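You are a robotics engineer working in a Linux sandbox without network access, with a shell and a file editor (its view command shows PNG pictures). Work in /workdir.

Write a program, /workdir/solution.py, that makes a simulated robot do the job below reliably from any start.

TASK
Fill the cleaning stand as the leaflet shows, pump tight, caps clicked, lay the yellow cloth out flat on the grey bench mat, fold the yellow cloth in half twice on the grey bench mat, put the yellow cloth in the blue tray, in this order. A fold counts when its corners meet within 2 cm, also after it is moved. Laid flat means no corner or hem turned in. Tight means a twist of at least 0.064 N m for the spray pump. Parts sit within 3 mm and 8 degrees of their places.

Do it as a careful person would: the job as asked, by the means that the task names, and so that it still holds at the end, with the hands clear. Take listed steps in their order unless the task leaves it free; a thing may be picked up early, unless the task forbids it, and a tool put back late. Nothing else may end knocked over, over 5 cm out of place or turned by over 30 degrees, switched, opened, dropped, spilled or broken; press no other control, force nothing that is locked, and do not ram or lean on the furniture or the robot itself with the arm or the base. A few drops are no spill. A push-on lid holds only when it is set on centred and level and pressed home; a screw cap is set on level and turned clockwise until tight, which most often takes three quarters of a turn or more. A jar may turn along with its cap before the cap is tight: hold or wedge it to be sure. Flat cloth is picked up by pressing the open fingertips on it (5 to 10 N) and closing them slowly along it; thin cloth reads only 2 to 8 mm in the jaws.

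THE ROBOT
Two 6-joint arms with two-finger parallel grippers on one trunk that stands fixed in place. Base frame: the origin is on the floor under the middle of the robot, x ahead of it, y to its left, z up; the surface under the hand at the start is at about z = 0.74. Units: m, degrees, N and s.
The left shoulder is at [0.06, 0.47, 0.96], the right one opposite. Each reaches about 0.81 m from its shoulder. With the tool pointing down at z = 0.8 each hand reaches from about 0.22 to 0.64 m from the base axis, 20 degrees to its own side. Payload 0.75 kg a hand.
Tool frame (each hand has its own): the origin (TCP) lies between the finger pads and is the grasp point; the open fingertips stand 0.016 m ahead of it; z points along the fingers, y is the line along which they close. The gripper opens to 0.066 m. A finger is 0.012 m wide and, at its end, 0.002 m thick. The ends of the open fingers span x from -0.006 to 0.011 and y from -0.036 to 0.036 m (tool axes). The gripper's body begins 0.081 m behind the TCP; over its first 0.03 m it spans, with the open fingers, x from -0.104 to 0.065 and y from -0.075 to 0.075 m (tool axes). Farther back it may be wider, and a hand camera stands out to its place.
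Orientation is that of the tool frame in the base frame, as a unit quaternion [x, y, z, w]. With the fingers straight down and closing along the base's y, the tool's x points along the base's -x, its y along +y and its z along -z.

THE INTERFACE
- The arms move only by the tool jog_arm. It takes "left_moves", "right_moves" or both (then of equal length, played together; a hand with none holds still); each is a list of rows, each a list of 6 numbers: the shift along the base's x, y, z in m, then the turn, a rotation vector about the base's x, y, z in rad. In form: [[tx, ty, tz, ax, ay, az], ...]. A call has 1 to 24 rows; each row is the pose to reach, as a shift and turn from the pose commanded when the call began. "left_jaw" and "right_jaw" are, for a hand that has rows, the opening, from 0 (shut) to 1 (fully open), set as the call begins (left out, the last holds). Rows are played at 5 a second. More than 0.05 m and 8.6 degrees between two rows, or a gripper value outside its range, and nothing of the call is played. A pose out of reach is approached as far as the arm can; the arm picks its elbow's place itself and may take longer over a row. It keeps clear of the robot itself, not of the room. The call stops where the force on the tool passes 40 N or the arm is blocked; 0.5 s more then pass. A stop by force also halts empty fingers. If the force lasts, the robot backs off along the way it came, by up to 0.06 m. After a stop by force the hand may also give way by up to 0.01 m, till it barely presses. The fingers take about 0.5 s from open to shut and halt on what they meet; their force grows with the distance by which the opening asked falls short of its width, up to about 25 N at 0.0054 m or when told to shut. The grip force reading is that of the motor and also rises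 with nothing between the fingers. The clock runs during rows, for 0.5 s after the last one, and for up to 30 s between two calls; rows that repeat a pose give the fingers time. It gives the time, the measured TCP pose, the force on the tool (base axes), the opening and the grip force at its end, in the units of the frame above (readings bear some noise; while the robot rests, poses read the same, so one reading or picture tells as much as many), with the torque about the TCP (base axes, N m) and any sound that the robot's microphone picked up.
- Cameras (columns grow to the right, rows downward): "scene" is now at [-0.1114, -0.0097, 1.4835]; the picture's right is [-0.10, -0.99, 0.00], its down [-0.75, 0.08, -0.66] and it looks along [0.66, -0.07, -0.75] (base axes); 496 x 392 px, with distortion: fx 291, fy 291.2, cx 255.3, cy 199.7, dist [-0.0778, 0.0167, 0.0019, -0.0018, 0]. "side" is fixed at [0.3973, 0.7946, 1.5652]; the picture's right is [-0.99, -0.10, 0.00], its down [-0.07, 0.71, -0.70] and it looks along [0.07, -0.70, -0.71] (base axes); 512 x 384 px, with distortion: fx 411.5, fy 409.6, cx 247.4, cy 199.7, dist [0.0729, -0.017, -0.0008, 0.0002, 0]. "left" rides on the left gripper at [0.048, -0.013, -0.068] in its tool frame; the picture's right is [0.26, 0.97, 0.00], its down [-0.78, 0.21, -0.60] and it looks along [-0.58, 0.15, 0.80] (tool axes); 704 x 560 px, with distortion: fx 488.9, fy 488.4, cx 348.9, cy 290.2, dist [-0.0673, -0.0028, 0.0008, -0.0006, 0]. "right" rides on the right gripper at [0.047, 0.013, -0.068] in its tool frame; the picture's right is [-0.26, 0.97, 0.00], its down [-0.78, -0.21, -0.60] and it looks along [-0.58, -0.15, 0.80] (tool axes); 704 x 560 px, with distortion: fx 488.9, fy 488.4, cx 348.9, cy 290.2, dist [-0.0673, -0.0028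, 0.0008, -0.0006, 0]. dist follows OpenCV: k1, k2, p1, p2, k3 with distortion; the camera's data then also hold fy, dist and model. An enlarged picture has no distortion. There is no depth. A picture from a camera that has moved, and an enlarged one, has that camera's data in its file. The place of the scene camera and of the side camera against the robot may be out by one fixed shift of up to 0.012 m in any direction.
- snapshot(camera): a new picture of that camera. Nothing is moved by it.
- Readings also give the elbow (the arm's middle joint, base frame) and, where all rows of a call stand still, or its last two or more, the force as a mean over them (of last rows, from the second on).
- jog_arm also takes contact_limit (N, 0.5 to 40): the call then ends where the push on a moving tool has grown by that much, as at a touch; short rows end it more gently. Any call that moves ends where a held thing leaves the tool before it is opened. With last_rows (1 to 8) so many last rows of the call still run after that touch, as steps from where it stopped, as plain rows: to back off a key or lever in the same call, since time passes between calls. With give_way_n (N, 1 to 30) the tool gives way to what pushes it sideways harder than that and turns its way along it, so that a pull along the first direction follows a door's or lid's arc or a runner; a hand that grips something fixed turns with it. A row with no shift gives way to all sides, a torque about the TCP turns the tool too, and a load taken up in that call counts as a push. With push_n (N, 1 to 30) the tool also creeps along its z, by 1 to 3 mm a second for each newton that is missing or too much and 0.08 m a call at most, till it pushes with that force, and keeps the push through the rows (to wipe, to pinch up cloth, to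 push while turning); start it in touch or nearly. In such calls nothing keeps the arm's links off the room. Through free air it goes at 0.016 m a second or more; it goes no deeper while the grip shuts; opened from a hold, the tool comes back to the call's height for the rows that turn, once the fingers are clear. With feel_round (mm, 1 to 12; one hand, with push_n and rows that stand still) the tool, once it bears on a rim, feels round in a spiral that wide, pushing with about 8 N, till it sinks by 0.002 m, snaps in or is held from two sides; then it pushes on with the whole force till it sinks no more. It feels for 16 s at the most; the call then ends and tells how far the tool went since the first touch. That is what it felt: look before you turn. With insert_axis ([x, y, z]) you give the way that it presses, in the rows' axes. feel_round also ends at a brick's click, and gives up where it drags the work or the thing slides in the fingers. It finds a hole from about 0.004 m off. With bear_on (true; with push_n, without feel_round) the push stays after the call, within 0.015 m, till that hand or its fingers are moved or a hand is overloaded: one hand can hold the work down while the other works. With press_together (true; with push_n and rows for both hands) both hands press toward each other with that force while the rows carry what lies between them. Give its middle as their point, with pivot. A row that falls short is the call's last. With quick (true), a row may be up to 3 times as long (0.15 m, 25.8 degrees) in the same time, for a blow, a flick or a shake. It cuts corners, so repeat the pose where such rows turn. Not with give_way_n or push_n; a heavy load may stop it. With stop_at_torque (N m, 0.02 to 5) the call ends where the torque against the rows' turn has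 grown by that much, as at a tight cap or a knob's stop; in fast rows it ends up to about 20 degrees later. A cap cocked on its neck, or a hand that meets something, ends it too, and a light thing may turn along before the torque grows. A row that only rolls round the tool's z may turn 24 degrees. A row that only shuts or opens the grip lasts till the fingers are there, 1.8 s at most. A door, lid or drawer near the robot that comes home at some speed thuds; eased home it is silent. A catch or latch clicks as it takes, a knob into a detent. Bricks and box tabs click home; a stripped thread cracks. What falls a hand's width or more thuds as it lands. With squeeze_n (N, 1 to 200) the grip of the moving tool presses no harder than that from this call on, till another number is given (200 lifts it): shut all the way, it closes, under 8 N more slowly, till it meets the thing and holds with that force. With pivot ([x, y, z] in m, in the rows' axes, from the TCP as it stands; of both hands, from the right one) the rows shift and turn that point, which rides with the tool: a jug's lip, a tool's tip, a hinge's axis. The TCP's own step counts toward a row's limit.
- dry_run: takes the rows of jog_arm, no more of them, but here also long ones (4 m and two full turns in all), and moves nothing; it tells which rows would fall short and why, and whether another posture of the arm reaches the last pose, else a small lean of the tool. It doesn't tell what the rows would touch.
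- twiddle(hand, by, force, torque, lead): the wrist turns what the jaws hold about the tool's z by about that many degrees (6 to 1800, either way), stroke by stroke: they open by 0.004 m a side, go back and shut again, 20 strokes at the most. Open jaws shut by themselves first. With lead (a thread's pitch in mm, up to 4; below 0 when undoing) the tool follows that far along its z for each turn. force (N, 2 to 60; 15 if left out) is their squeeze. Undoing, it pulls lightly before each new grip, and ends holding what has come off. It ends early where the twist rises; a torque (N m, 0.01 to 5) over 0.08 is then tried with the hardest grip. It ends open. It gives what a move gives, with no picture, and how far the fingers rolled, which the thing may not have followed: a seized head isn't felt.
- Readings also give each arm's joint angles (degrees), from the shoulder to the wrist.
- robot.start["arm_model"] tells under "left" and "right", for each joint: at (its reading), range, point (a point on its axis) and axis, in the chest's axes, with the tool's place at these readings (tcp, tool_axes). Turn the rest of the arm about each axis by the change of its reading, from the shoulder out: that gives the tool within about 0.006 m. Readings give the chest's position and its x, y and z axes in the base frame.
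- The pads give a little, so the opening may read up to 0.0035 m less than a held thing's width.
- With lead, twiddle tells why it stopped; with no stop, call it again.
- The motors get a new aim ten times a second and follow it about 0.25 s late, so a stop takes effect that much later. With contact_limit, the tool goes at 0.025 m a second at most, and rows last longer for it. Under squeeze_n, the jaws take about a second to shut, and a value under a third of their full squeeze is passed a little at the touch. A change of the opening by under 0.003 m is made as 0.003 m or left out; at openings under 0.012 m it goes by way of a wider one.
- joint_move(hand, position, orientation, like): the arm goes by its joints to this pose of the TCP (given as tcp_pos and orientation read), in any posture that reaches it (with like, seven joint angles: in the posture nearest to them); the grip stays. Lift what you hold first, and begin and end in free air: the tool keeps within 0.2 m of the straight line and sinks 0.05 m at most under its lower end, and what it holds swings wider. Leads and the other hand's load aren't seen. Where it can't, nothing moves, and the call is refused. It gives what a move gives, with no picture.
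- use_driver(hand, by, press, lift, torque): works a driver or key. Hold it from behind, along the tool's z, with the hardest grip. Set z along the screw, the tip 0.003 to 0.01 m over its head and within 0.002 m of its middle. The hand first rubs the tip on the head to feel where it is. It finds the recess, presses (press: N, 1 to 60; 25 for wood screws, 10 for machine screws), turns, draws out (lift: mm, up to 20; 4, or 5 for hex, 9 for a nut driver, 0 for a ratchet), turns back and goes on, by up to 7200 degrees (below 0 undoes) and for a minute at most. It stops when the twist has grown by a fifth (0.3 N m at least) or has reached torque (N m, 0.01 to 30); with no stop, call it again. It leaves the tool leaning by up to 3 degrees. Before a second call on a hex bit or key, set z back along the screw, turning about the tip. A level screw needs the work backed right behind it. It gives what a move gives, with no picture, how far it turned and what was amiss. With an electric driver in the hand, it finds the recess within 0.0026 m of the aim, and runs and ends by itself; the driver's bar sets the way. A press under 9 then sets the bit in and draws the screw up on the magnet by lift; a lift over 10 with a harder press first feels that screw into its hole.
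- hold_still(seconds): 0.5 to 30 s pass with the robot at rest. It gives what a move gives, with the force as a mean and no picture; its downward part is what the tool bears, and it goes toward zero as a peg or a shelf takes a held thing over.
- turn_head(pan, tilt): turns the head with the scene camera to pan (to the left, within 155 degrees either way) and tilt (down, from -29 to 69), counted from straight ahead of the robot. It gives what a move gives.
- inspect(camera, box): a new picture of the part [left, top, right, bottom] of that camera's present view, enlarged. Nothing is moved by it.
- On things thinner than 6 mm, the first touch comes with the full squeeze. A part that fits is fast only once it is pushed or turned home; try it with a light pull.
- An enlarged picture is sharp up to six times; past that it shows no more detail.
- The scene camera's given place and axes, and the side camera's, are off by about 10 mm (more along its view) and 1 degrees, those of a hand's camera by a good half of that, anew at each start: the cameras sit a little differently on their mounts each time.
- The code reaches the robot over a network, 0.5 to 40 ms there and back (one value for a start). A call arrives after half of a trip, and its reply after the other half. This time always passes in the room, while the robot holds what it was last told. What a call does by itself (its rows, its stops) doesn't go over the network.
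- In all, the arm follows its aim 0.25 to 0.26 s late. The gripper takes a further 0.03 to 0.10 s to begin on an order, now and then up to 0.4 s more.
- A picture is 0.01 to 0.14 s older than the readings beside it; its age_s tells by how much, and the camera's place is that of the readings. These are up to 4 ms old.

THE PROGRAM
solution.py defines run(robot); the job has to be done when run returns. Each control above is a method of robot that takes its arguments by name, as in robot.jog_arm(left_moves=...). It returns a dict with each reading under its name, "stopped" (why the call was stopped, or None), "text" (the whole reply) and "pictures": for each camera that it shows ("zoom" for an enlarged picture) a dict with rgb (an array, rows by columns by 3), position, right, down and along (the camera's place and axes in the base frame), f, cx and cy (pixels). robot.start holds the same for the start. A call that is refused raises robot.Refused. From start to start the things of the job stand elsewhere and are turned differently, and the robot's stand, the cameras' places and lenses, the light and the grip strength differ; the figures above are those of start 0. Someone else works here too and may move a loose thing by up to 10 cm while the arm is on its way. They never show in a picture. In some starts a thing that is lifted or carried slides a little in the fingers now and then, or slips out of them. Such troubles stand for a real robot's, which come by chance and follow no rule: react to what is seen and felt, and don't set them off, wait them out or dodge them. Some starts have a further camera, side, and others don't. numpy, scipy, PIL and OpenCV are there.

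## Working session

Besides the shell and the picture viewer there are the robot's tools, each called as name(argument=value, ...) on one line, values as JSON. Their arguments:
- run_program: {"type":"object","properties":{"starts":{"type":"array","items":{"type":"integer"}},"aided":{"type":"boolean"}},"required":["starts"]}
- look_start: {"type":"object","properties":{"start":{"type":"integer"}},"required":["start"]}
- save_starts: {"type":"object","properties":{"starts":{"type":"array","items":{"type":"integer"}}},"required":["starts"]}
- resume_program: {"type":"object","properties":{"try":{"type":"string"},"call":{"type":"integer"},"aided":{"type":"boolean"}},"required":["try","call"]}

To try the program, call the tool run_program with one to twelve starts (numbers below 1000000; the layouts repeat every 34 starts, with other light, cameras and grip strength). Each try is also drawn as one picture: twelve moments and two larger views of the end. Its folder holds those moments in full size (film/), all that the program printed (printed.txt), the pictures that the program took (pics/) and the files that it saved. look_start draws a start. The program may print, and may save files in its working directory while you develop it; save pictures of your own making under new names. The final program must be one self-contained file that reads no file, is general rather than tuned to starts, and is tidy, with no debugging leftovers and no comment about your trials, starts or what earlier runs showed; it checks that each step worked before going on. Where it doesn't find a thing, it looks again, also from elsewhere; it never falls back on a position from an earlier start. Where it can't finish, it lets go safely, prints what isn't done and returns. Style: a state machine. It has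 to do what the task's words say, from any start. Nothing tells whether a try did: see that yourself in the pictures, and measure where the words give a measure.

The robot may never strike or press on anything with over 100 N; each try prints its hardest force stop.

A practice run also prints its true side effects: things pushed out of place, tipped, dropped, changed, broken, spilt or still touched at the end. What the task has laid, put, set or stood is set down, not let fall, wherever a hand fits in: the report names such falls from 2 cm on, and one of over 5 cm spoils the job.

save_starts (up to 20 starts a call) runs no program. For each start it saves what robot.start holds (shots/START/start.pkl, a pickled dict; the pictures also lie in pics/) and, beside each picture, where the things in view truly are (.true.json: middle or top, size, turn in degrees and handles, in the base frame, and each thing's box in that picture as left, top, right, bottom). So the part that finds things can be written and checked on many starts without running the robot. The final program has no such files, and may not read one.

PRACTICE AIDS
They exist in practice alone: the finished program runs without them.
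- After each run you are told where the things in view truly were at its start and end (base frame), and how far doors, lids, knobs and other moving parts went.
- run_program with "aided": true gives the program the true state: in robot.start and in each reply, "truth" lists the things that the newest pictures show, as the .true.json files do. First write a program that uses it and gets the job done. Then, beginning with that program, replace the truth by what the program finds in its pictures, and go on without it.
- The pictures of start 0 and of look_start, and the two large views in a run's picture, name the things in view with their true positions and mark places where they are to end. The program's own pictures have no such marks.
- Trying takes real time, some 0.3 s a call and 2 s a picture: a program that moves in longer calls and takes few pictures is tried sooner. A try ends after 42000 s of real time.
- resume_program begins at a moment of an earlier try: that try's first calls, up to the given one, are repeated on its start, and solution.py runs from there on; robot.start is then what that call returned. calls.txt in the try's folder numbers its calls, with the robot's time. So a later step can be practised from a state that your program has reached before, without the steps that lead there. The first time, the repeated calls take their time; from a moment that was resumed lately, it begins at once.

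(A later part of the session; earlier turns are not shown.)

```bash
cd /workdir; cat parts/p85_cloth.py
```

```text
# ---------------------------------------------------------------- holding the cloth

TIP = Pose(FINGERTIP, np.eye(3))
PEEK = Pose([0.028, 0, -0.09], np.eye(3))
# How far a hand with the cloth in it may lean outward from its shoulder and sideways, the least first.
LEANS = sorted(itertools.product(np.arange(-24, 77, 4) * DEG, np.arange(-32, 33, 8) * DEG),
               key=lambda lean: np.hypot(lean[0], 1.5 * lean[1]))
SIDE = {"left": 1, "right": -1}
AHEAD, LEFT = np.eye(3)[:2]
LEAST_GAP, GOOD_GAP = 0.036, 0.06  # between the two arms
PINCH_STEP = {1: 0.003, 2: 0.013, 4: 0.015}  # by how much the finger on so many layers stands higher than the one beside them


def cheapest(planner, options):
    """The plan, without its cost, for the best of the options; the planner raises Trouble where it finds none."""
    plans = []
    for option in options:
        with suppress(Trouble):
            plans.append(planner(*option))
    if not plans:
        raise Trouble("the cloth is out of reach")
    return min(plans, key=lambda plan: plan[0])[1:]


def gap_between(points, others):
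    return min(cKDTree(points).query(others, distance_upper_bound=GOOD_GAP)[0].min(), GOOD_GAP)


def patch(corner, first, second):
    """Points all over the parallelogram that two sides span from a corner."""
    shares = np.linspace(0, 1, 16)
    return (corner + shares[:, None, None] * first + shares[:, None] * second).reshape(-1, 3)


class Pinch:
    """A hold on a hem: one fingertip starts just outside it, the other one a bite inside."""

    def __init__(self, hem, inward, bite, layers=1, gap=0.008):
        self.inward, self.layers, self.opening, self.step = inward, layers, bite + gap, PINCH_STEP[layers]
        self.spot = at_height(hem + inward * (bite - self.opening / 2), TABLE)
        self.tool, self.yaw, self.pinned = None, 0.0, None
        self.flap, self.beside = bite, 0.0

    def tool_at(self, yaw, tilt):
        """The tool with its open fingertips on the table, the outer one lower by the cloth's thickness."""
        R = tool_down(yaw, tilt)
        R = turn(np.cross(self.closing(R), UP) * self.step / self.opening) @ R
        return Pose(at_height(self.spot - R @ FINGERTIP, TABLE + fingertip_drop(R, self.opening)), R)

    def closing(self, R):
        """The way from the outer finger to the inner one."""
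        return R[:, 1] * np.sign(R[:, 1] @ self.inward)

    def leaning(self, lean):
        """The tool's axes with its body that far over the cloth."""
        return turn(np.cross(UP, self.inward) * (self.step / self.opening + lean)) @ self.tool.R

    def shift(self, shift):
        self.spot, self.tool = self.spot + at_height(shift, 0), self.tool.shifted(at_height(shift, 0))


class Holder(Mover):
    """Takes hold of the cloth, carries it and lets it go."""

    def __init__(self, bench):
        super().__init__(bench)
        self.holding = []

    def look(self, layers=1):
        """The cloth's whole outline, with the hands out of the way."""
        self.park()
        rough = Outline(self.cell.view("scene"))
        view = self.cell.view("scene", rough.points, 0.04)
        self.bench.mark_cloth([view])
        return Outline(view, layers)

    def tip(self, hand):
        return self.cell.arms[hand].pose * TIP

    def arms_gap(self, poses, width):
        """How far the arms keep from each other, truly or as the robot reckons it from its readings."""
        if len(poses) < 2:
            return np.inf
        read = {hand: forward(hand, self.cell.calibration.joints_for(hand, poses[hand])) for hand in HANDS}
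        return min(gap_between(*(arm_skin(hand, both[hand], width) for hand in HANDS)) for both in (poses, read))

    def closing_room(self, tool, opening):
        """How far the line along which the fingertips close keeps from the things."""
        return self.bench.room(tool.world(FINGERTIP + np.outer(np.linspace(-0.5, 0.5, 9) * opening, LEFT)), ["cloth"]).min()

    def ways_to(self, hand, pinch, most_skew, end):
        """Costs, yaws and tool poses for a pinch, the plainest first; end is a place and a turn for the wrist to get to."""
        ways = [(abs(tilt) + abs(skew) * 45 / max(most_skew, 45), bearing(pinch.inward) + (skew + flip) * DEG, tilt * DEG)
                for skew in range(-most_skew, most_skew + 1, 15) for flip in (-90, 90) for tilt in range(-30, 46, 5)]
        for cost, yaw, tilt in sorted(ways):
            tool = pinch.tool_at(yaw, tilt)
            if (all(within_reach(hand, pose, 20 * DEG) for pose in (tool, tool * PEEK))
                    and self.closing_room(tool, pinch.opening) > 0.012):
                first = inverse(hand, tool)[5]
                last = inverse(hand, Pose(end[0], tool_down(yaw + end[1])))[5] if end else first
                if not end or abs(last) < 150 * DEG and abs(last - first) < np.pi:
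                    room = self.bench.arm_room(hand, tool, pinch.opening, ["cloth"])
                    if room > 0.001 and self.bench.arm_room(hand, tool * PEEK, JAW_SPAN, ["cloth"]) > 0.008:
                        yield cost + posture_cost(hand, tool) + abs(last) / DEG / 10 + 15 * (room < 0.005), yaw, tool

    def plan_pinches(self, pinches, most_skew, ends=None):
        """Give the pinches the best tool poses that go together; returns what they cost."""
        ways = [[(*way, arm_skin(hand, way[2], pinch.opening)) for way in itertools.islice(
            self.ways_to(hand, pinch, most_skew, ends and ends[hand]), 8 if len(pinches) == 1 else 60)]
            for hand, pinch in pinches.items()]
        best = np.inf, None
        for choice in sorted(itertools.product(*ways), key=lambda choice: sum(way[0] for way in choice)):
            cost = sum(way[0] for way in choice)
            if cost < best[0] and (len(choice) == 1 or gap_between(choice[0][3], choice[1][3]) > LEAST_GAP):
                gap = min(self.arms_gap({hand: way[2] * back for hand, way in zip(pinches, choice)}, width)
                          for back, width in ((UNTURNED, 0.045), (PEEK, JAW_SPAN)))
                cost += 1.5 * max(GOOD_GAP - gap, 0) / MM
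                best = (cost, choice) if gap > LEAST_GAP and cost < best[0] else best
        if not best[1]:
            raise Trouble("the cloth is out of reach")
        for pinch, way in zip(pinches.values(), best[1]):
            pinch.yaw, pinch.tool = way[1:3]
        return best[0]

    def held_at(self, hand, tip, R):
        """The tool with its fingertips there that leans least from R, within reach and clear of the things."""
        outward = unit(at_height(tip - SHOULDER[hand], 0))
        for out, aside in LEANS:
            pose = Pose(tip, turn(np.cross(outward, UP) * out + outward * aside) @ R) * TIP.inverse()
            roll, pitch = inverse(hand, pose)[3:5]
            if (within_reach(hand, pose, 22 * DEG) and abs(roll) < 70 * DEG and 23 * DEG < pitch < 116 * DEG
                    and self.bench.arm_room(hand, pose, 0.025, ["cloth"]) > 0.003):
                return pose
        raise Trouble(f"the {hand} hand cannot hold the cloth where it has to")

    def shifted_hold(self, hand, shift):
        """The tool with its fingertips shifted from where they are, or as near to that as the arm gets."""
        tip = self.tip(hand).shifted(shift)
        try:
            return self.held_at(hand, tip.p, tip.R)
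        except Trouble:
            return pulled_in(hand, tip * TIP.inverse())

    def posed(self, pinches, tips, turning=0.0, lean=None):
        """Tool poses that have the pinched spots at these places, turned by that much; two hands lean apart.

        The hands are upright; with a lean over the cloth, they keep the sideways lean of the pinch instead.
        """
        middle = np.mean(list(tips.values()), 0)
        axes = {hand: tool_down(pinch.yaw) if lean is None else pinch.leaning(lean) for hand, pinch in pinches.items()}
        for apart in (12, 24, 36) if lean is None else (0, 8, 16):
            poses = {hand: self.held_at(hand, tips[hand], turn(np.cross(unit(middle - tips[hand]), UP) * apart * DEG)
                                        @ rot_z(turning) @ R) for hand, R in axes.items()}
            if self.arms_gap(poses, 0.02) > LEAST_GAP:
                return poses
        raise Trouble("the hands would come too near each other")

    def sweep(self, waypoints, step=0.03):
        """Lead the fingertips straight from one set of tool poses to the next, and check that they keep the cloth."""
        if not waypoints:
            return
        arms = self.cell.arms
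        paths = {hand: [arms[hand].pose] for hand in waypoints[0]}
        for poses in waypoints:
            legs = {hand: (path[-1] * TIP, poses[hand] * TIP) for hand, path in paths.items()}
            shares = max((eased(start.offset_to(end), step) for start, end in legs.values()), key=len)
            for hand, (start, end) in legs.items():
                paths[hand] += [start.toward(end, share) * TIP.inverse() for share in shares]
        self.cell.follow({hand: path[1:] for hand, path in paths.items()})
        note("  swept", [(hand, (arms[hand].pose.p - path[-1].p) * 1e3, arms[hand].width) for hand, path in paths.items()])
        if any(arms[hand].width < 0.0008 for hand in self.holding):
            raise Trouble("the cloth has slipped out of the fingers")

    def peek(self, pinches):
        """Go above the pinches with open fingers; returns the outline that each hand's camera sees."""
        self.park(set(HANDS) - set(pinches))
        self.travel({hand: pinch.tool * PEEK for hand, pinch in pinches.items()}, JAW_SPAN)
        return {hand: Outline(self.cell.view(hand), pinch.layers) for hand, pinch in pinches.items()}

    def take(self, pinches):
        """Press the open fingertips on the cloth, close them along it and lift it a little."""
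        cell, arms = self.cell, self.cell.arms
        if min(self.closing_room(pinch.tool, pinch.opening) for pinch in pinches.values()) < 0.008:
            raise Trouble("the fingers would catch more than the cloth")
        above = {z: {hand: pinch.tool.shifted(UP * z * MM) for hand, pinch in pinches.items()} for z in (70, 35, 20, 1)}
        cell.move_both(above[70], 0.03, {hand: pinch.opening for hand, pinch in pinches.items()}, squeeze_n=200)
        self.sweep([above[20]], 0.02)
        self.sweep([above[1]], 0.008)
        self.press_down(pinches)
        for hand, pinch in pinches.items():
            pinch.pinned = self.tip(hand).p + pinch.closing(arms[hand].pose.R) * arms[hand].width / 2
        self.holding = list(pinches)
        self.close_slowly(pinches)
        note("  pinched", [(hand, (arms[hand].pose.p - pinches[hand].tool.p) * 1e3, arms[hand].width) for hand in pinches])
        self.sweep([above[35]], 0.015)
        for hand in pinches:
            if not arms[hand].anchored:
                cell.anchor(hand, arms[hand].pose.shifted(UP * 0.015))
        probe("taken")

    def press_down(self, pinches):
        """Push harder, a few newtons at a time, till the fingertips are down and sink no more."""
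        arms, pressing = self.cell.arms, list(pinches)
        for _ in range(4):
            before = {hand: arms[hand].pose.p[2] for hand in pressing}
            self.cell.play({hand: [arms[hand].aim + arms[hand].pushing(-UP * 4)] for hand in pressing})
            note("  press", [(hand, (arms[hand].pose.p - pinches[hand].tool.p) * 1e3, arms[hand].force) for hand in pressing])
            pressing = [hand for hand in pressing if arms[hand].force[2] < 12
                        and not before[hand] - 0.0015 < arms[hand].pose.p[2] < pinches[hand].tool.p[2] + 0.002]
            if not pressing:
                break

    def close_slowly(self, pinches):
        for share in (0.65, 0.3, 0):
            self.cell.grip({hand: pinch.opening * share for hand, pinch in pinches.items()}, 1 if share else 2)

    def let_go(self, outward=np.zeros(3)):
        """Open the fingers, ease them off the held hem that way, and open them wide before they rise."""
        hands, self.holding = self.holding, []
        for wider, shift in ((0.024, outward * 0.006 + UP * 0.014), (0.022, UP * 0.055)):
            self.cell.grip({hand: self.cell.arms[hand].width + wider for hand in hands}, 2, squeeze_n=200)
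            self.sweep([{hand: self.shifted_hold(hand, shift) for hand in hands}], 0.02)

    def put_down(self):
        """Lower whatever is held of the cloth, and let go of it."""
        hands, self.holding = [hand for hand in self.holding if self.cell.arms[hand].width > 0.0008], []
        if hands:
            self.sweep([{hand: self.shifted_hold(hand, UP * (TABLE + 0.03 - self.tip(hand).p[2])) for hand in hands}])
            self.holding = hands
            self.let_go()


# ---------------------------------------------------------------- spreading the cloth

BITE, BESIDE = 0.035, 0.016
HANGING, HALF_HEM = CLOTH_SIDE - BITE, 0.13
# The way of a single held corner, from the work place: high enough for the cloth to hang free, then down to its near left.
TRAIL = np.array([[0.15, 0, 0.42], [0.24, -0.12, 0.4], [0.18, -0.05, 0.27], [0.035, 0.125, 0.014]])


def turning_to_square(left, right):
    """How far two corners have to be turned to lie side by side."""
    return wrap(np.pi / 2 - bearing(left.place - right.place))


def laying_line(start, end, hanging):
    """Distances along the table and heights through which a hanging cloth is laid down taut, with a drag at first."""
    slack = max(start - end - hanging - 0.02, 0)
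    return [(start, hanging + 0.002), (start - 0.028, hanging - 0.01), (start - slack - 0.06, hanging - 0.04),
            (end + 0.06, 0.06), (end, 0.014)]


class Spreader(Holder):
    """Gets the cloth flat by hanging it from two corners, or by drawing one corner out."""

    def __init__(self, bench):
        super().__init__(bench)
        self.chance = np.random.default_rng(0)
        self.area_when_hung, self.last_held, self.setbacks = 0.0, [], 0

    def near_edge(self):
        """How near to the robot the cloth may lie on the mat."""
        return max(self.bench.mat_point(0.008, 0)[0], PLATFORM_EDGE[0] + 0.085)

    def crowding(self, points):
        """How much the things crowd a cloth that covers these points."""
        return sum(max(0, 1 - thing.distance(points + UP * 0.01).min() / 0.04) ** 2 for thing in self.bench.others())

    def work_place(self):
        """The middle of the near hem, for a cloth that lies clear of the things and near to both hands."""
        square = patch(-LEFT * CLOTH_SIDE / 2, AHEAD * CLOTH_SIDE, LEFT * CLOTH_SIDE)
        near, tray = self.near_edge(), self.bench.things["tray"].pose.p
        places = [np.array([near + x, tray[1] + y, TABLE]) for x in (0, 0.01) for y in np.arange(0.24, 0.42, 0.005)]
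        return min(places, key=lambda place: self.crowding(square + place) + abs(place[1]) - place[0])

    def choices(self, outline, place, stuck):
        """The corners and pairs of corners by which to take the cloth, each with its worth."""
< truncated lines 278-356 >
...       for share, z in ((0, 0.12), (0.3, 0.2), (0.65, 0.27), (1, HANGING + 0.055)):
            middle, half = start + (place + AHEAD * 0.15 - start) * share + UP * z, (gap + (0.19 - gap) * share) / 2
            tips = {hand: middle + rot_z(turning * share) @ along * SIDE[hand] * half for hand in HANDS}
            waypoints.append(self.posed(pinches, tips, turning * share))
        self.plan_lay(pinches, place, HALF_HEM, turning)
        return pinches, waypoints

    def level_with(self, pinches, place, half, turning, ahead, z):
        """Tool poses for a hem that hangs square to the work place."""
        return self.posed(pinches, {hand: place + [ahead, SIDE[hand] * half, z] for hand in HANDS}, turning)

    def plan_lay(self, pinches, place, half, turning):
        """The way on which the hanging cloth is laid down toward the robot, from as far ahead as there is room."""
        for ahead in np.arange(0.36, 0.265, -0.005):
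            swept = patch(place + [0.26, -CLOTH_SIDE / 2, 0.01], AHEAD * (ahead - 0.26), LEFT * CLOTH_SIDE)
            if ahead < 0.285 or self.bench.room(swept, ["cloth", "tray"]).min() > 0.006:
                spots = [(ahead, HANGING + 0.03)] + laying_line(ahead, min(BITE, ahead - 0.28), HANGING)
                with suppress(Trouble):
                    return [self.level_with(pinches, place, half, turning, *spot) for spot in spots]
        raise Trouble("there is no room to lay the cloth out")

    def half_gap(self):
        return length(self.tip("left").p - self.tip("right").p) / 2

    def pull_taut(self, pinches, place, turning):
        """Take the hands apart till the cloth holds them back; returns whether it did within one side's length."""
        lags = []
        for half in np.arange(0.103, CLOTH_SIDE / 2 + 0.005, 0.007):
            self.sweep([self.level_with(pinches, place, half, turning, 0.15, HANGING + 0.055)])
            lags.append(half - self.half_gap())
            note("  stretch", half * 2e3, self.half_gap() * 2e3)
            if lags[-1] > min(min(lags) + 0.003, 0.006):
                return True
        return False

    def lay_out(self, pinches, place, turning):
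        """Pull the held hem taut and lay the cloth down; corners that prove to be opposite are not laid side by side."""
        taut = self.pull_taut(pinches, place, turning)
        probe("hang")
        if not taut:
            self.cell.grip({"left": 0.04}, 2)
            self.holding = ["right"]
            self.park(["left"])
            self.sweep([self.posed({"right": pinches["right"]}, {"right": tip}, turning) for tip in place + TRAIL])
            return
        try:
            waypoints = self.plan_lay(pinches, place, self.half_gap() - 0.001, turning)
        except Trouble:
            waypoints = self.plan_lay(pinches, place, HALF_HEM, turning)
        note("  lay from", (waypoints[0]["left"] * TIP).p[0] - place[0])
        self.sweep(waypoints[:1], 0.025)
        self.cell.grip(dict.fromkeys(HANDS, 0), 3)
        self.sweep(waypoints[1:], 0.015)
        probe("laid")


# ---------------------------------------------------------------- folding the cloth and putting it away

# For a fold of so many layers: the bite, how far from the corner it is taken, and how far outside the hem the finger starts.
FOLD_PINCH = {1: (BITE, BESIDE, 0.008), 2: (0.048, 0.024, 0.005)}
FLAP_LOSS = {1: 0.0, 2: 0.002}  # by how much the hem lands short of where it was pinched
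LEVEL_RUN = {1: 0.028, 2: 0.005}  # the held side comes down at 45 degrees, and is drawn level for this last stretch
HIGHEST_HOLD, FLAP_LEAN, TWO_LAYERS = 0.145, 10 * DEG, 0.006
# The second fold takes more length from the outer layer than from the inner one. The first fold is made with its upper
# layer that far ahead, so that both ends of the strip share the difference.
LEAD = 0.007
STACK_BITE = 0.052


def folding_way(ends, layers):
    """The way in which the held side goes to meet these ends: to the right for the first fold, ahead for the second."""
    return np.cross(UP, unit(ends[1] - ends[0])) * (-1 if layers == 1 else 1)


class Folder(Spreader):
    """Folds the flat cloth corner to corner, and lays the folded cloth in the tray."""

    def __init__(self, bench):
        super().__init__(bench)
        self.open_sides = [-LEFT, AHEAD]

    def near_pinches(self, quad, layers, ends=None):
        """Pinches for both hands by the corners of the quad's near side."""
        along, (bite, beside, gap) = unit(quad[1] - quad[0]), FOLD_PINCH[layers]
        pinches = {hand: Pinch(corner + along * SIDE[hand] * beside, np.cross(UP, along), bite, layers, gap)
                   for hand, corner in zip(HANDS, quad)}
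        self.plan_pinches(pinches, 15, ends)
        return pinches

    def strip_places(self):
        """The corners of strips that the first fold may leave, pointing ahead, the handiest first."""
        places, near = [], self.near_edge()
        for y, skew in itertools.product(np.arange(-0.15, 0.05, 0.01), np.arange(-24, 1, 6) * DEG):
            ahead, left = heading(skew) * CLOTH_SIDE, heading(skew + np.pi / 2) * CLOTH_SIDE / 2
            corner = np.array([near + left[0] / 2, y, TABLE]) - left / 2
            cost = self.crowding(patch(corner - 0.25 * left, ahead, 1.3 * left)) + 4 * abs(y + 0.06) + 0.8 * abs(skew)
            places.append((cost, corner + np.array([left, 0 * left, ahead, ahead + left])))
        return [quad for _, quad in sorted(places, key=lambda place: place[0])]

    def half_lay(self, pinches, ends, turning):
        """The way on which a hanging cloth is laid down sideways to its middle, beginning with its hem at these ends."""
        along, half = unit(ends[1] - ends[0]), length(pinches["left"].spot - pinches["right"].spot) / 2
        line = ((-0.045, HANGING + 0.045), (-0.045, HANGING + 0.002), (-0.017, HANGING - 0.01), (0.045, HANGING - 0.04),
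                (0.15, 0.118))
        return [self.posed(pinches, {hand: ends.mean(0) + np.cross(UP, along) * back + UP * z - along * SIDE[hand] * half * 0.99
                                     for hand in HANDS}, turning) for back, z in line]

    def plan_first_fold(self, quad):
        """Pinches on the near hem, the way on which the far half is then laid down sideways, and where it ends."""
        for strip in self.strip_places()[:16]:
            ends, along = strip[1:3], unit(strip[2] - strip[1])
            turning = wrap(bearing(along) - bearing(quad[1] - quad[0]))
            with suppress(Trouble):
                self.plan_second_fold(strip)
                pinches = self.near_pinches(quad, 1, {hand: (end, turning) for hand, end in zip(HANDS, ends)})
                spots = np.array([pinch.spot for pinch in pinches.values()])
                half, above = (spots[0] - spots[1]) / 2, ends.mean(0) - np.cross(UP, along) * 0.045
                rise = [spots.mean(0) + AHEAD * x + UP * z for x, z in ((0.04, 0.13), (0.11, HANGING + 0.03))]
                stations = [(middle, 0) for middle in rise] + [
                    (at_height(rise[1] + (above - rise[1]) * share, TABLE + HANGING + 0.045), share) for share in (1 / 3, 2 / 3)]
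                waypoints = [self.posed(pinches, {hand: middle + rot_z(turning * share) @ half * SIDE[hand] * 0.99
                                                  for hand in HANDS}, turning * share) for middle, share in stations]
                return pinches, waypoints + self.half_lay(pinches, ends, turning), ends
        raise Trouble("there is no room to fold the cloth")

    def plan_second_fold(self, quad):
        """Pinches on the strip's near end, the way on which they draw it nearer, and where its far end then is."""
        pinches = self.near_pinches(quad, 2)
        spots, ahead = np.mean([pinch.spot for pinch in pinches.values()], 0), unit(quad[2:].mean(0) - quad[:2].mean(0))
        shift = ahead * min(0.01, self.near_edge() + 0.01 - spots[0])
        landed, lifted = (self.posed(pinches, {hand: pinch.spot + shift + ahead * x + UP * z for hand, pinch in pinches.items()},
                                     lean=lean) for x, z, lean in ((0.18, 0.02, FLAP_LEAN), (0, 0.12, -FLAP_LEAN)))
        return pinches, [lifted], quad[[3, 2]] + shift - ahead * 0.075

    def sight_corner(self, outline, pinch, place, inward):
        """The corner that a pinch belongs to, as the hand's camera sees it; the pinch is moved along with it."""
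        (seen,), hems = square_corners([outline], place[None], [inward], 0.025, 0.05)
        note("  corner", hems, (seen - place) * 1e3)
        if hems < 2:
            raise Trouble("the cloth is not where it was")
        pinch.shift(seen - place)
        return seen

    def sight_corners(self, corners, inwards, reach, layers, cameras):
        """Where corners of the part that lies on the table are, as far as these cameras see them."""
        outlines = []
        for camera in cameras:
            view = self.cell.view(camera, corners if camera == "scene" else None, 0.08)
            with suppress(Trouble):
                outlines.append(Outline(view, layers))
        seen, hems = square_corners(outlines, corners, inwards, reach, 0.04)
        note("  ends", hems, (seen - corners)[:, :2] * 1e3)
        probe("ends", seen)
        return seen

    def take_corners(self, quad, pinches):
        """Take the near side, and note how far from its corners each hand holds it; returns the side's length."""
        along, inward = unit(quad[1] - quad[0]), pinches["left"].inward
        corners = [self.sight_corner(near, pinches[hand], corner, unit(inward + along * SIDE[hand]))
                   for (hand, near), corner in zip(self.peek(pinches).items(), quad)]
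        probe("corners", corners)
        self.take(pinches)
        for pinch, corner in zip(pinches.values(), corners):
            pinch.flap, pinch.beside = (pinch.pinned - corner) @ inward, (pinch.pinned - corner) @ along
        note("  flaps", {h: (p.flap * 1e3, p.beside * 1e3, self.cell.arms[h].width * 1e3) for h, p in pinches.items()})
        if pinches["right"].layers == 2 and self.cell.arms["right"].width < TWO_LAYERS:
            raise Trouble("the fingers have caught one layer only")
        return length(corners[1] - corners[0])

    def short_of(self, pinches, ends, back, drag):
        """Tool poses that far short of those from which the held corners drop onto the ends; higher after a drag."""
        layers, along = pinches["left"].layers, unit(ends[1] - ends[0])
        height = 0.021 + 2 * layers * LAYER + max(back + drag - LEVEL_RUN[layers], 0) * (back > 0)
        tips = {hand: at_height(end + along * (pinch.beside + LEAD * (layers == 1))
                                - folding_way(ends, layers) * (pinch.flap - FLAP_LOSS[layers] + back),
                                TABLE + min(height, HIGHEST_HOLD))
                for (hand, pinch), end in zip(pinches.items(), ends)}
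        turning = wrap(bearing(np.cross(UP, along)) - bearing(pinches["left"].inward))
        return self.posed(pinches, tips, turning, FLAP_LEAN if layers == 2 else None)

    def draw_over(self, pinches, ends, *backs, drag=0.0):
        self.sweep([self.short_of(pinches, ends, back, drag) for back in backs], 0.013)

    def land_sheet(self, pinches, ends):
        """Draw the held side over the lying half, sighting both of its corners on the way; returns them."""
        for reach, backs in ((0.07, [0.125]), (0.025, [0.08, 0.05, 0.028, 0.012, 0])):
            along, way = unit(ends[1] - ends[0]), folding_way(ends, 1)
            ends = self.sight_corners(ends, [unit(along - way), unit(-along - way)], reach, 1, ("scene", *HANDS))
            self.draw_over(pinches, ends, *backs)
        return ends

    def land_strip(self, pinches, ends, width):
        """Draw the held end over the lying half, and again where that has been dragged along; returns its ends.

        Only the right end has corners. Close above them, the right hand's camera alone can tell how far ahead they are.
        """
        way = pinches["right"].inward
        left = np.cross(UP, way)

        def sighted(reach, *cameras):
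            return self.sight_corners(ends[1:], [unit(left - way)], reach, 2, cameras)[0] - ends[1]

        ends, drag = np.array([ends[1] + left * width, ends[1]]), 0.0
        for reach, backs in ((0.07, [0.11]), (0.025, [0.08, 0.05, 0.028])):
            ends = ends + sighted(reach, "scene", "right")
            self.draw_over(pinches, ends, *backs)
        ends = ends + way * (sighted(0.02, "right") @ way)
        self.draw_over(pinches, ends, 0.012, 0)
        for _ in range(2):
            dragged = sighted(0.02, "right") @ way
            if dragged < 0.005:
                break
            ends, drag = ends + way * dragged, drag + dragged
            self.draw_over(pinches, ends, 0.04, 0.012, 0, drag=drag)
        return ends

    def fold(self, quad, pinches, waypoints, ends):
        """Take the near side along the waypoints, and lay it down so that the corners meet."""
        layers = pinches["left"].layers
        note("  FOLD", layers, ends)
        width = self.take_corners(quad, pinches)
        self.sweep(waypoints[:-4], 0.025)
        self.sweep(waypoints[-4:], 0.015)
        ends = self.land_sheet(pinches, ends) if layers == 1 else self.land_strip(pinches, ends, width)
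        probe("folded", (pinches, ends))
        self.open_sides[layers - 1] = folding_way(ends, layers)
        self.let_go(self.open_sides[layers - 1])
        probe("released")

    def stow(self, outline):
        """Lift the folded cloth by its four corners and lay it down along the tray's diagonal."""
        quad, tray = outline.quad(), self.bench.things["tray"].pose
        corner = quad[(quad @ sum(self.open_sides)).argmax()]
        inward, diagonal = unit(quad.mean(0) - corner), 2 * length(quad.mean(0) - corner)
        way = max((tray.R @ heading(angle * DEG) for angle in range(45, 360, 90)), key=lambda way: -way @ inward)
        turning = wrap(bearing(-way) - bearing(inward))
        pinch = Pinch(corner, inward, STACK_BITE, 4)
        pinches, hanging = {"right": pinch}, diagonal - STACK_BITE
        self.plan_pinches(pinches, 15, {"right": (tray.p, turning)})
        waypoints = [self.posed(pinches, {"right": pinch.spot + inward * 0.03 + UP * (hanging + 0.05)})]
        line = [(0.125, hanging + 0.04)] + laying_line(0.125, STACK_BITE - 0.01 - diagonal / 2, hanging)
        waypoints += [self.posed(pinches, {"right": tray.p - way * back + UP * (z + 0.016)}, turning) for back, z in line]
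        self.sight_corner(self.peek(pinches)["right"], pinch, corner, inward)
        self.take(pinches)
        self.sweep(waypoints[:1], 0.015)
        probe("stack up")
        self.sweep(waypoints[1:2], 0.02)
        self.sweep(waypoints[2:], 0.012)
        probe("stack down")
        self.let_go(way)
        probe("released")
        self.open_sides = [rot_z(turning) @ side for side in self.open_sides]
```

```bash
cd /workdir/dev; cat > mock4.py <<'EOF'
from mock import *
np.set_printoptions(precision=1,suppress=True,linewidth=200)
for s in (3,10,30,12):
    M=Mock(); J=Job(M); b,tr=layout(s)
    for n in ('spray bottle','spray pump'): b.things[n].pose=seat_of(n,b.things[MOUNTS[n][0]])
    J.bench.things,J.bench.mat=b.things,b.mat; F=J.fitter
    sol.note=lambda *a:print('%.0f'%M.t,*a) if s==3 and 'twisted' in a[0] and M.t<30 else 0
    sol.probe=lambda *a:0
    def hover(grip,tool,gap): F.travel({'left':tool*HOVER},grip.opening(gap)); return tool
    def close(grip,sq): J.cell.grip({'left':0.021},2)
    F.hover_over,F.close_on=hover,close
    for k in range(3):
        try: r=F.tighten()
        except Trouble as t: r=t
        print(s,k,r,'turned %.0f'%(F.turned/DEG),'t %.0f'%M.t,M.n,J.cell.arms['left'].q/DEG)
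EOF
python3 mock4.py 2>&1 | tail -40
```

```text
3 0 the fingers did not get round the spray pump turned 0 t 6 3 [ -23.4   52.7   54.9   -0.1   72.2 -159.4]
3 1 the fingers did not get round the spray pump turned 0 t 9 5 [ -23.4   52.7   54.9   -0.1   72.2 -159.3]
3 2 the fingers did not get round the spray pump turned 0 t 11 7 [ -23.4   52.7   54.9   -0.1   72.2 -159.3]
10 0 the fingers did not get round the spray pump turned 0 t 6 3 [ -32.5   62.9   35.2   -0.1   79.5 -160.5]
10 1 the fingers did not get round the spray pump turned 0 t 9 5 [ -32.5   62.9   35.2   -0.1   79.5 -160.5]
10 2 the fingers did not get round the spray pump turned 0 t 12 7 [ -32.5   62.9   35.2   -0.1   79.5 -160.5]
30 0 the fingers did not get round the spray pump turned 0 t 6 3 [ -21.5   62.6   35.9   -0.1   79.1 -157.4]
30 1 the fingers did not get round the spray pump turned 0 t 9 5 [ -21.5   62.6   35.9   -0.1   79.1 -157.4]
30 2 the fingers did not get round the spray pump turned 0 t 12 7 [ -21.5   62.6   35.9   -0.1   79.1 -157.4]
12 0 False turned 304 t 31 23 [-12.5  49.6  54.3  -0.1  77.9 163.6]
12 1 the fingers did not get round the spray pump turned 304 t 38 25 [-13.2  49.2  65.6   0.   65.7  18.7]
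12 2 the fingers did not get round the spray pump turned 304 t 41 27 [-13.2  49.2  65.6   0.   65.7  18.7]
```

```bash
cd /workdir/dev; sed -i 's/    F.hover_over,F.close_on=hover,close/    F.hover_over,F.close_on=hover,close; F.reach_round=lambda g,t:F.glide((t,0.008))/' mock4.py; python3 mock4.py 2>&1 | tail -40
```

```text
9   twisted 5 0.00 [ 1.2  2.7 20.6] [0 0 0] 0.021
10   twisted 10 0.00 [-2.2  5.4 20.7] [0 0 0] 0.021
12   twisted 15 0.00 [ 2.6 17.5 20.8] [0 0 0] 0.021
14   twisted 20 0.00 [10.9 19.5 20.9] [0 0 0] 0.021
15   twisted 25 0.00 [15.3 12.9 21. ] [0 0 0] 0.021
16   twisted 30 0.00 [13.8  1.  21.1] [0 0 0] 0.021
18   twisted 35 0.00 [  7.  -10.7  21.1] [0 0 0] 0.021
20   twisted 40 0.00 [ -2.1 -16.7  21. ] [0 0 0] 0.021
20   twisted 41 0.00 [ -3.7 -16.9  21. ] [0 0 0] 0.021
3 0 False turned 328 t 26 18 [-22.5  52.2  40.5  -0.3  85.6 161.4]
3 1 False turned 656 t 60 37 [-22.8  56.8  42.8   0.   83.  161.2]
3 2 False turned 984 t 93 56 [-22.8  54.2  42.8  -0.   83.  161.2]
10 0 False turned 328 t 26 18 [-31.8  71.8   1.3  -0.4 102.1 160.7]
10 1 False turned 656 t 61 37 [-31.8  68.7  15.4  -0.   94.  160.2]
10 2 False turned 984 t 96 56 [-31.8  68.7  15.4  -0.   94.  160.2]
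30 0 False turned 328 t 26 18 [-20.7  71.8   1.3  -0.4 102.1 163.5]
30 1 False turned 656 t 61 37 [-20.9  68.1  16.5  -0.   93.5 163.1]
30 2 False turned 984 t 96 56 [-20.9  68.1  16.5  -0.   93.5 163.1]
12 0 False turned 304 t 32 23 [-12.4  49.6  54.3  -0.1  77.9 163.5]
12 1 False turned 608 t 64 44 [-12.5  47.4  54.    0.   77.6 163.5]
12 2 False turned 912 t 96 65 [-12.5  47.4  54.    0.   77.6 163.5]
```

```bash
cd /workdir; cp -r parts parts_024; cd dev; python3 mk.py e14.py
```

```text
(no output)
```

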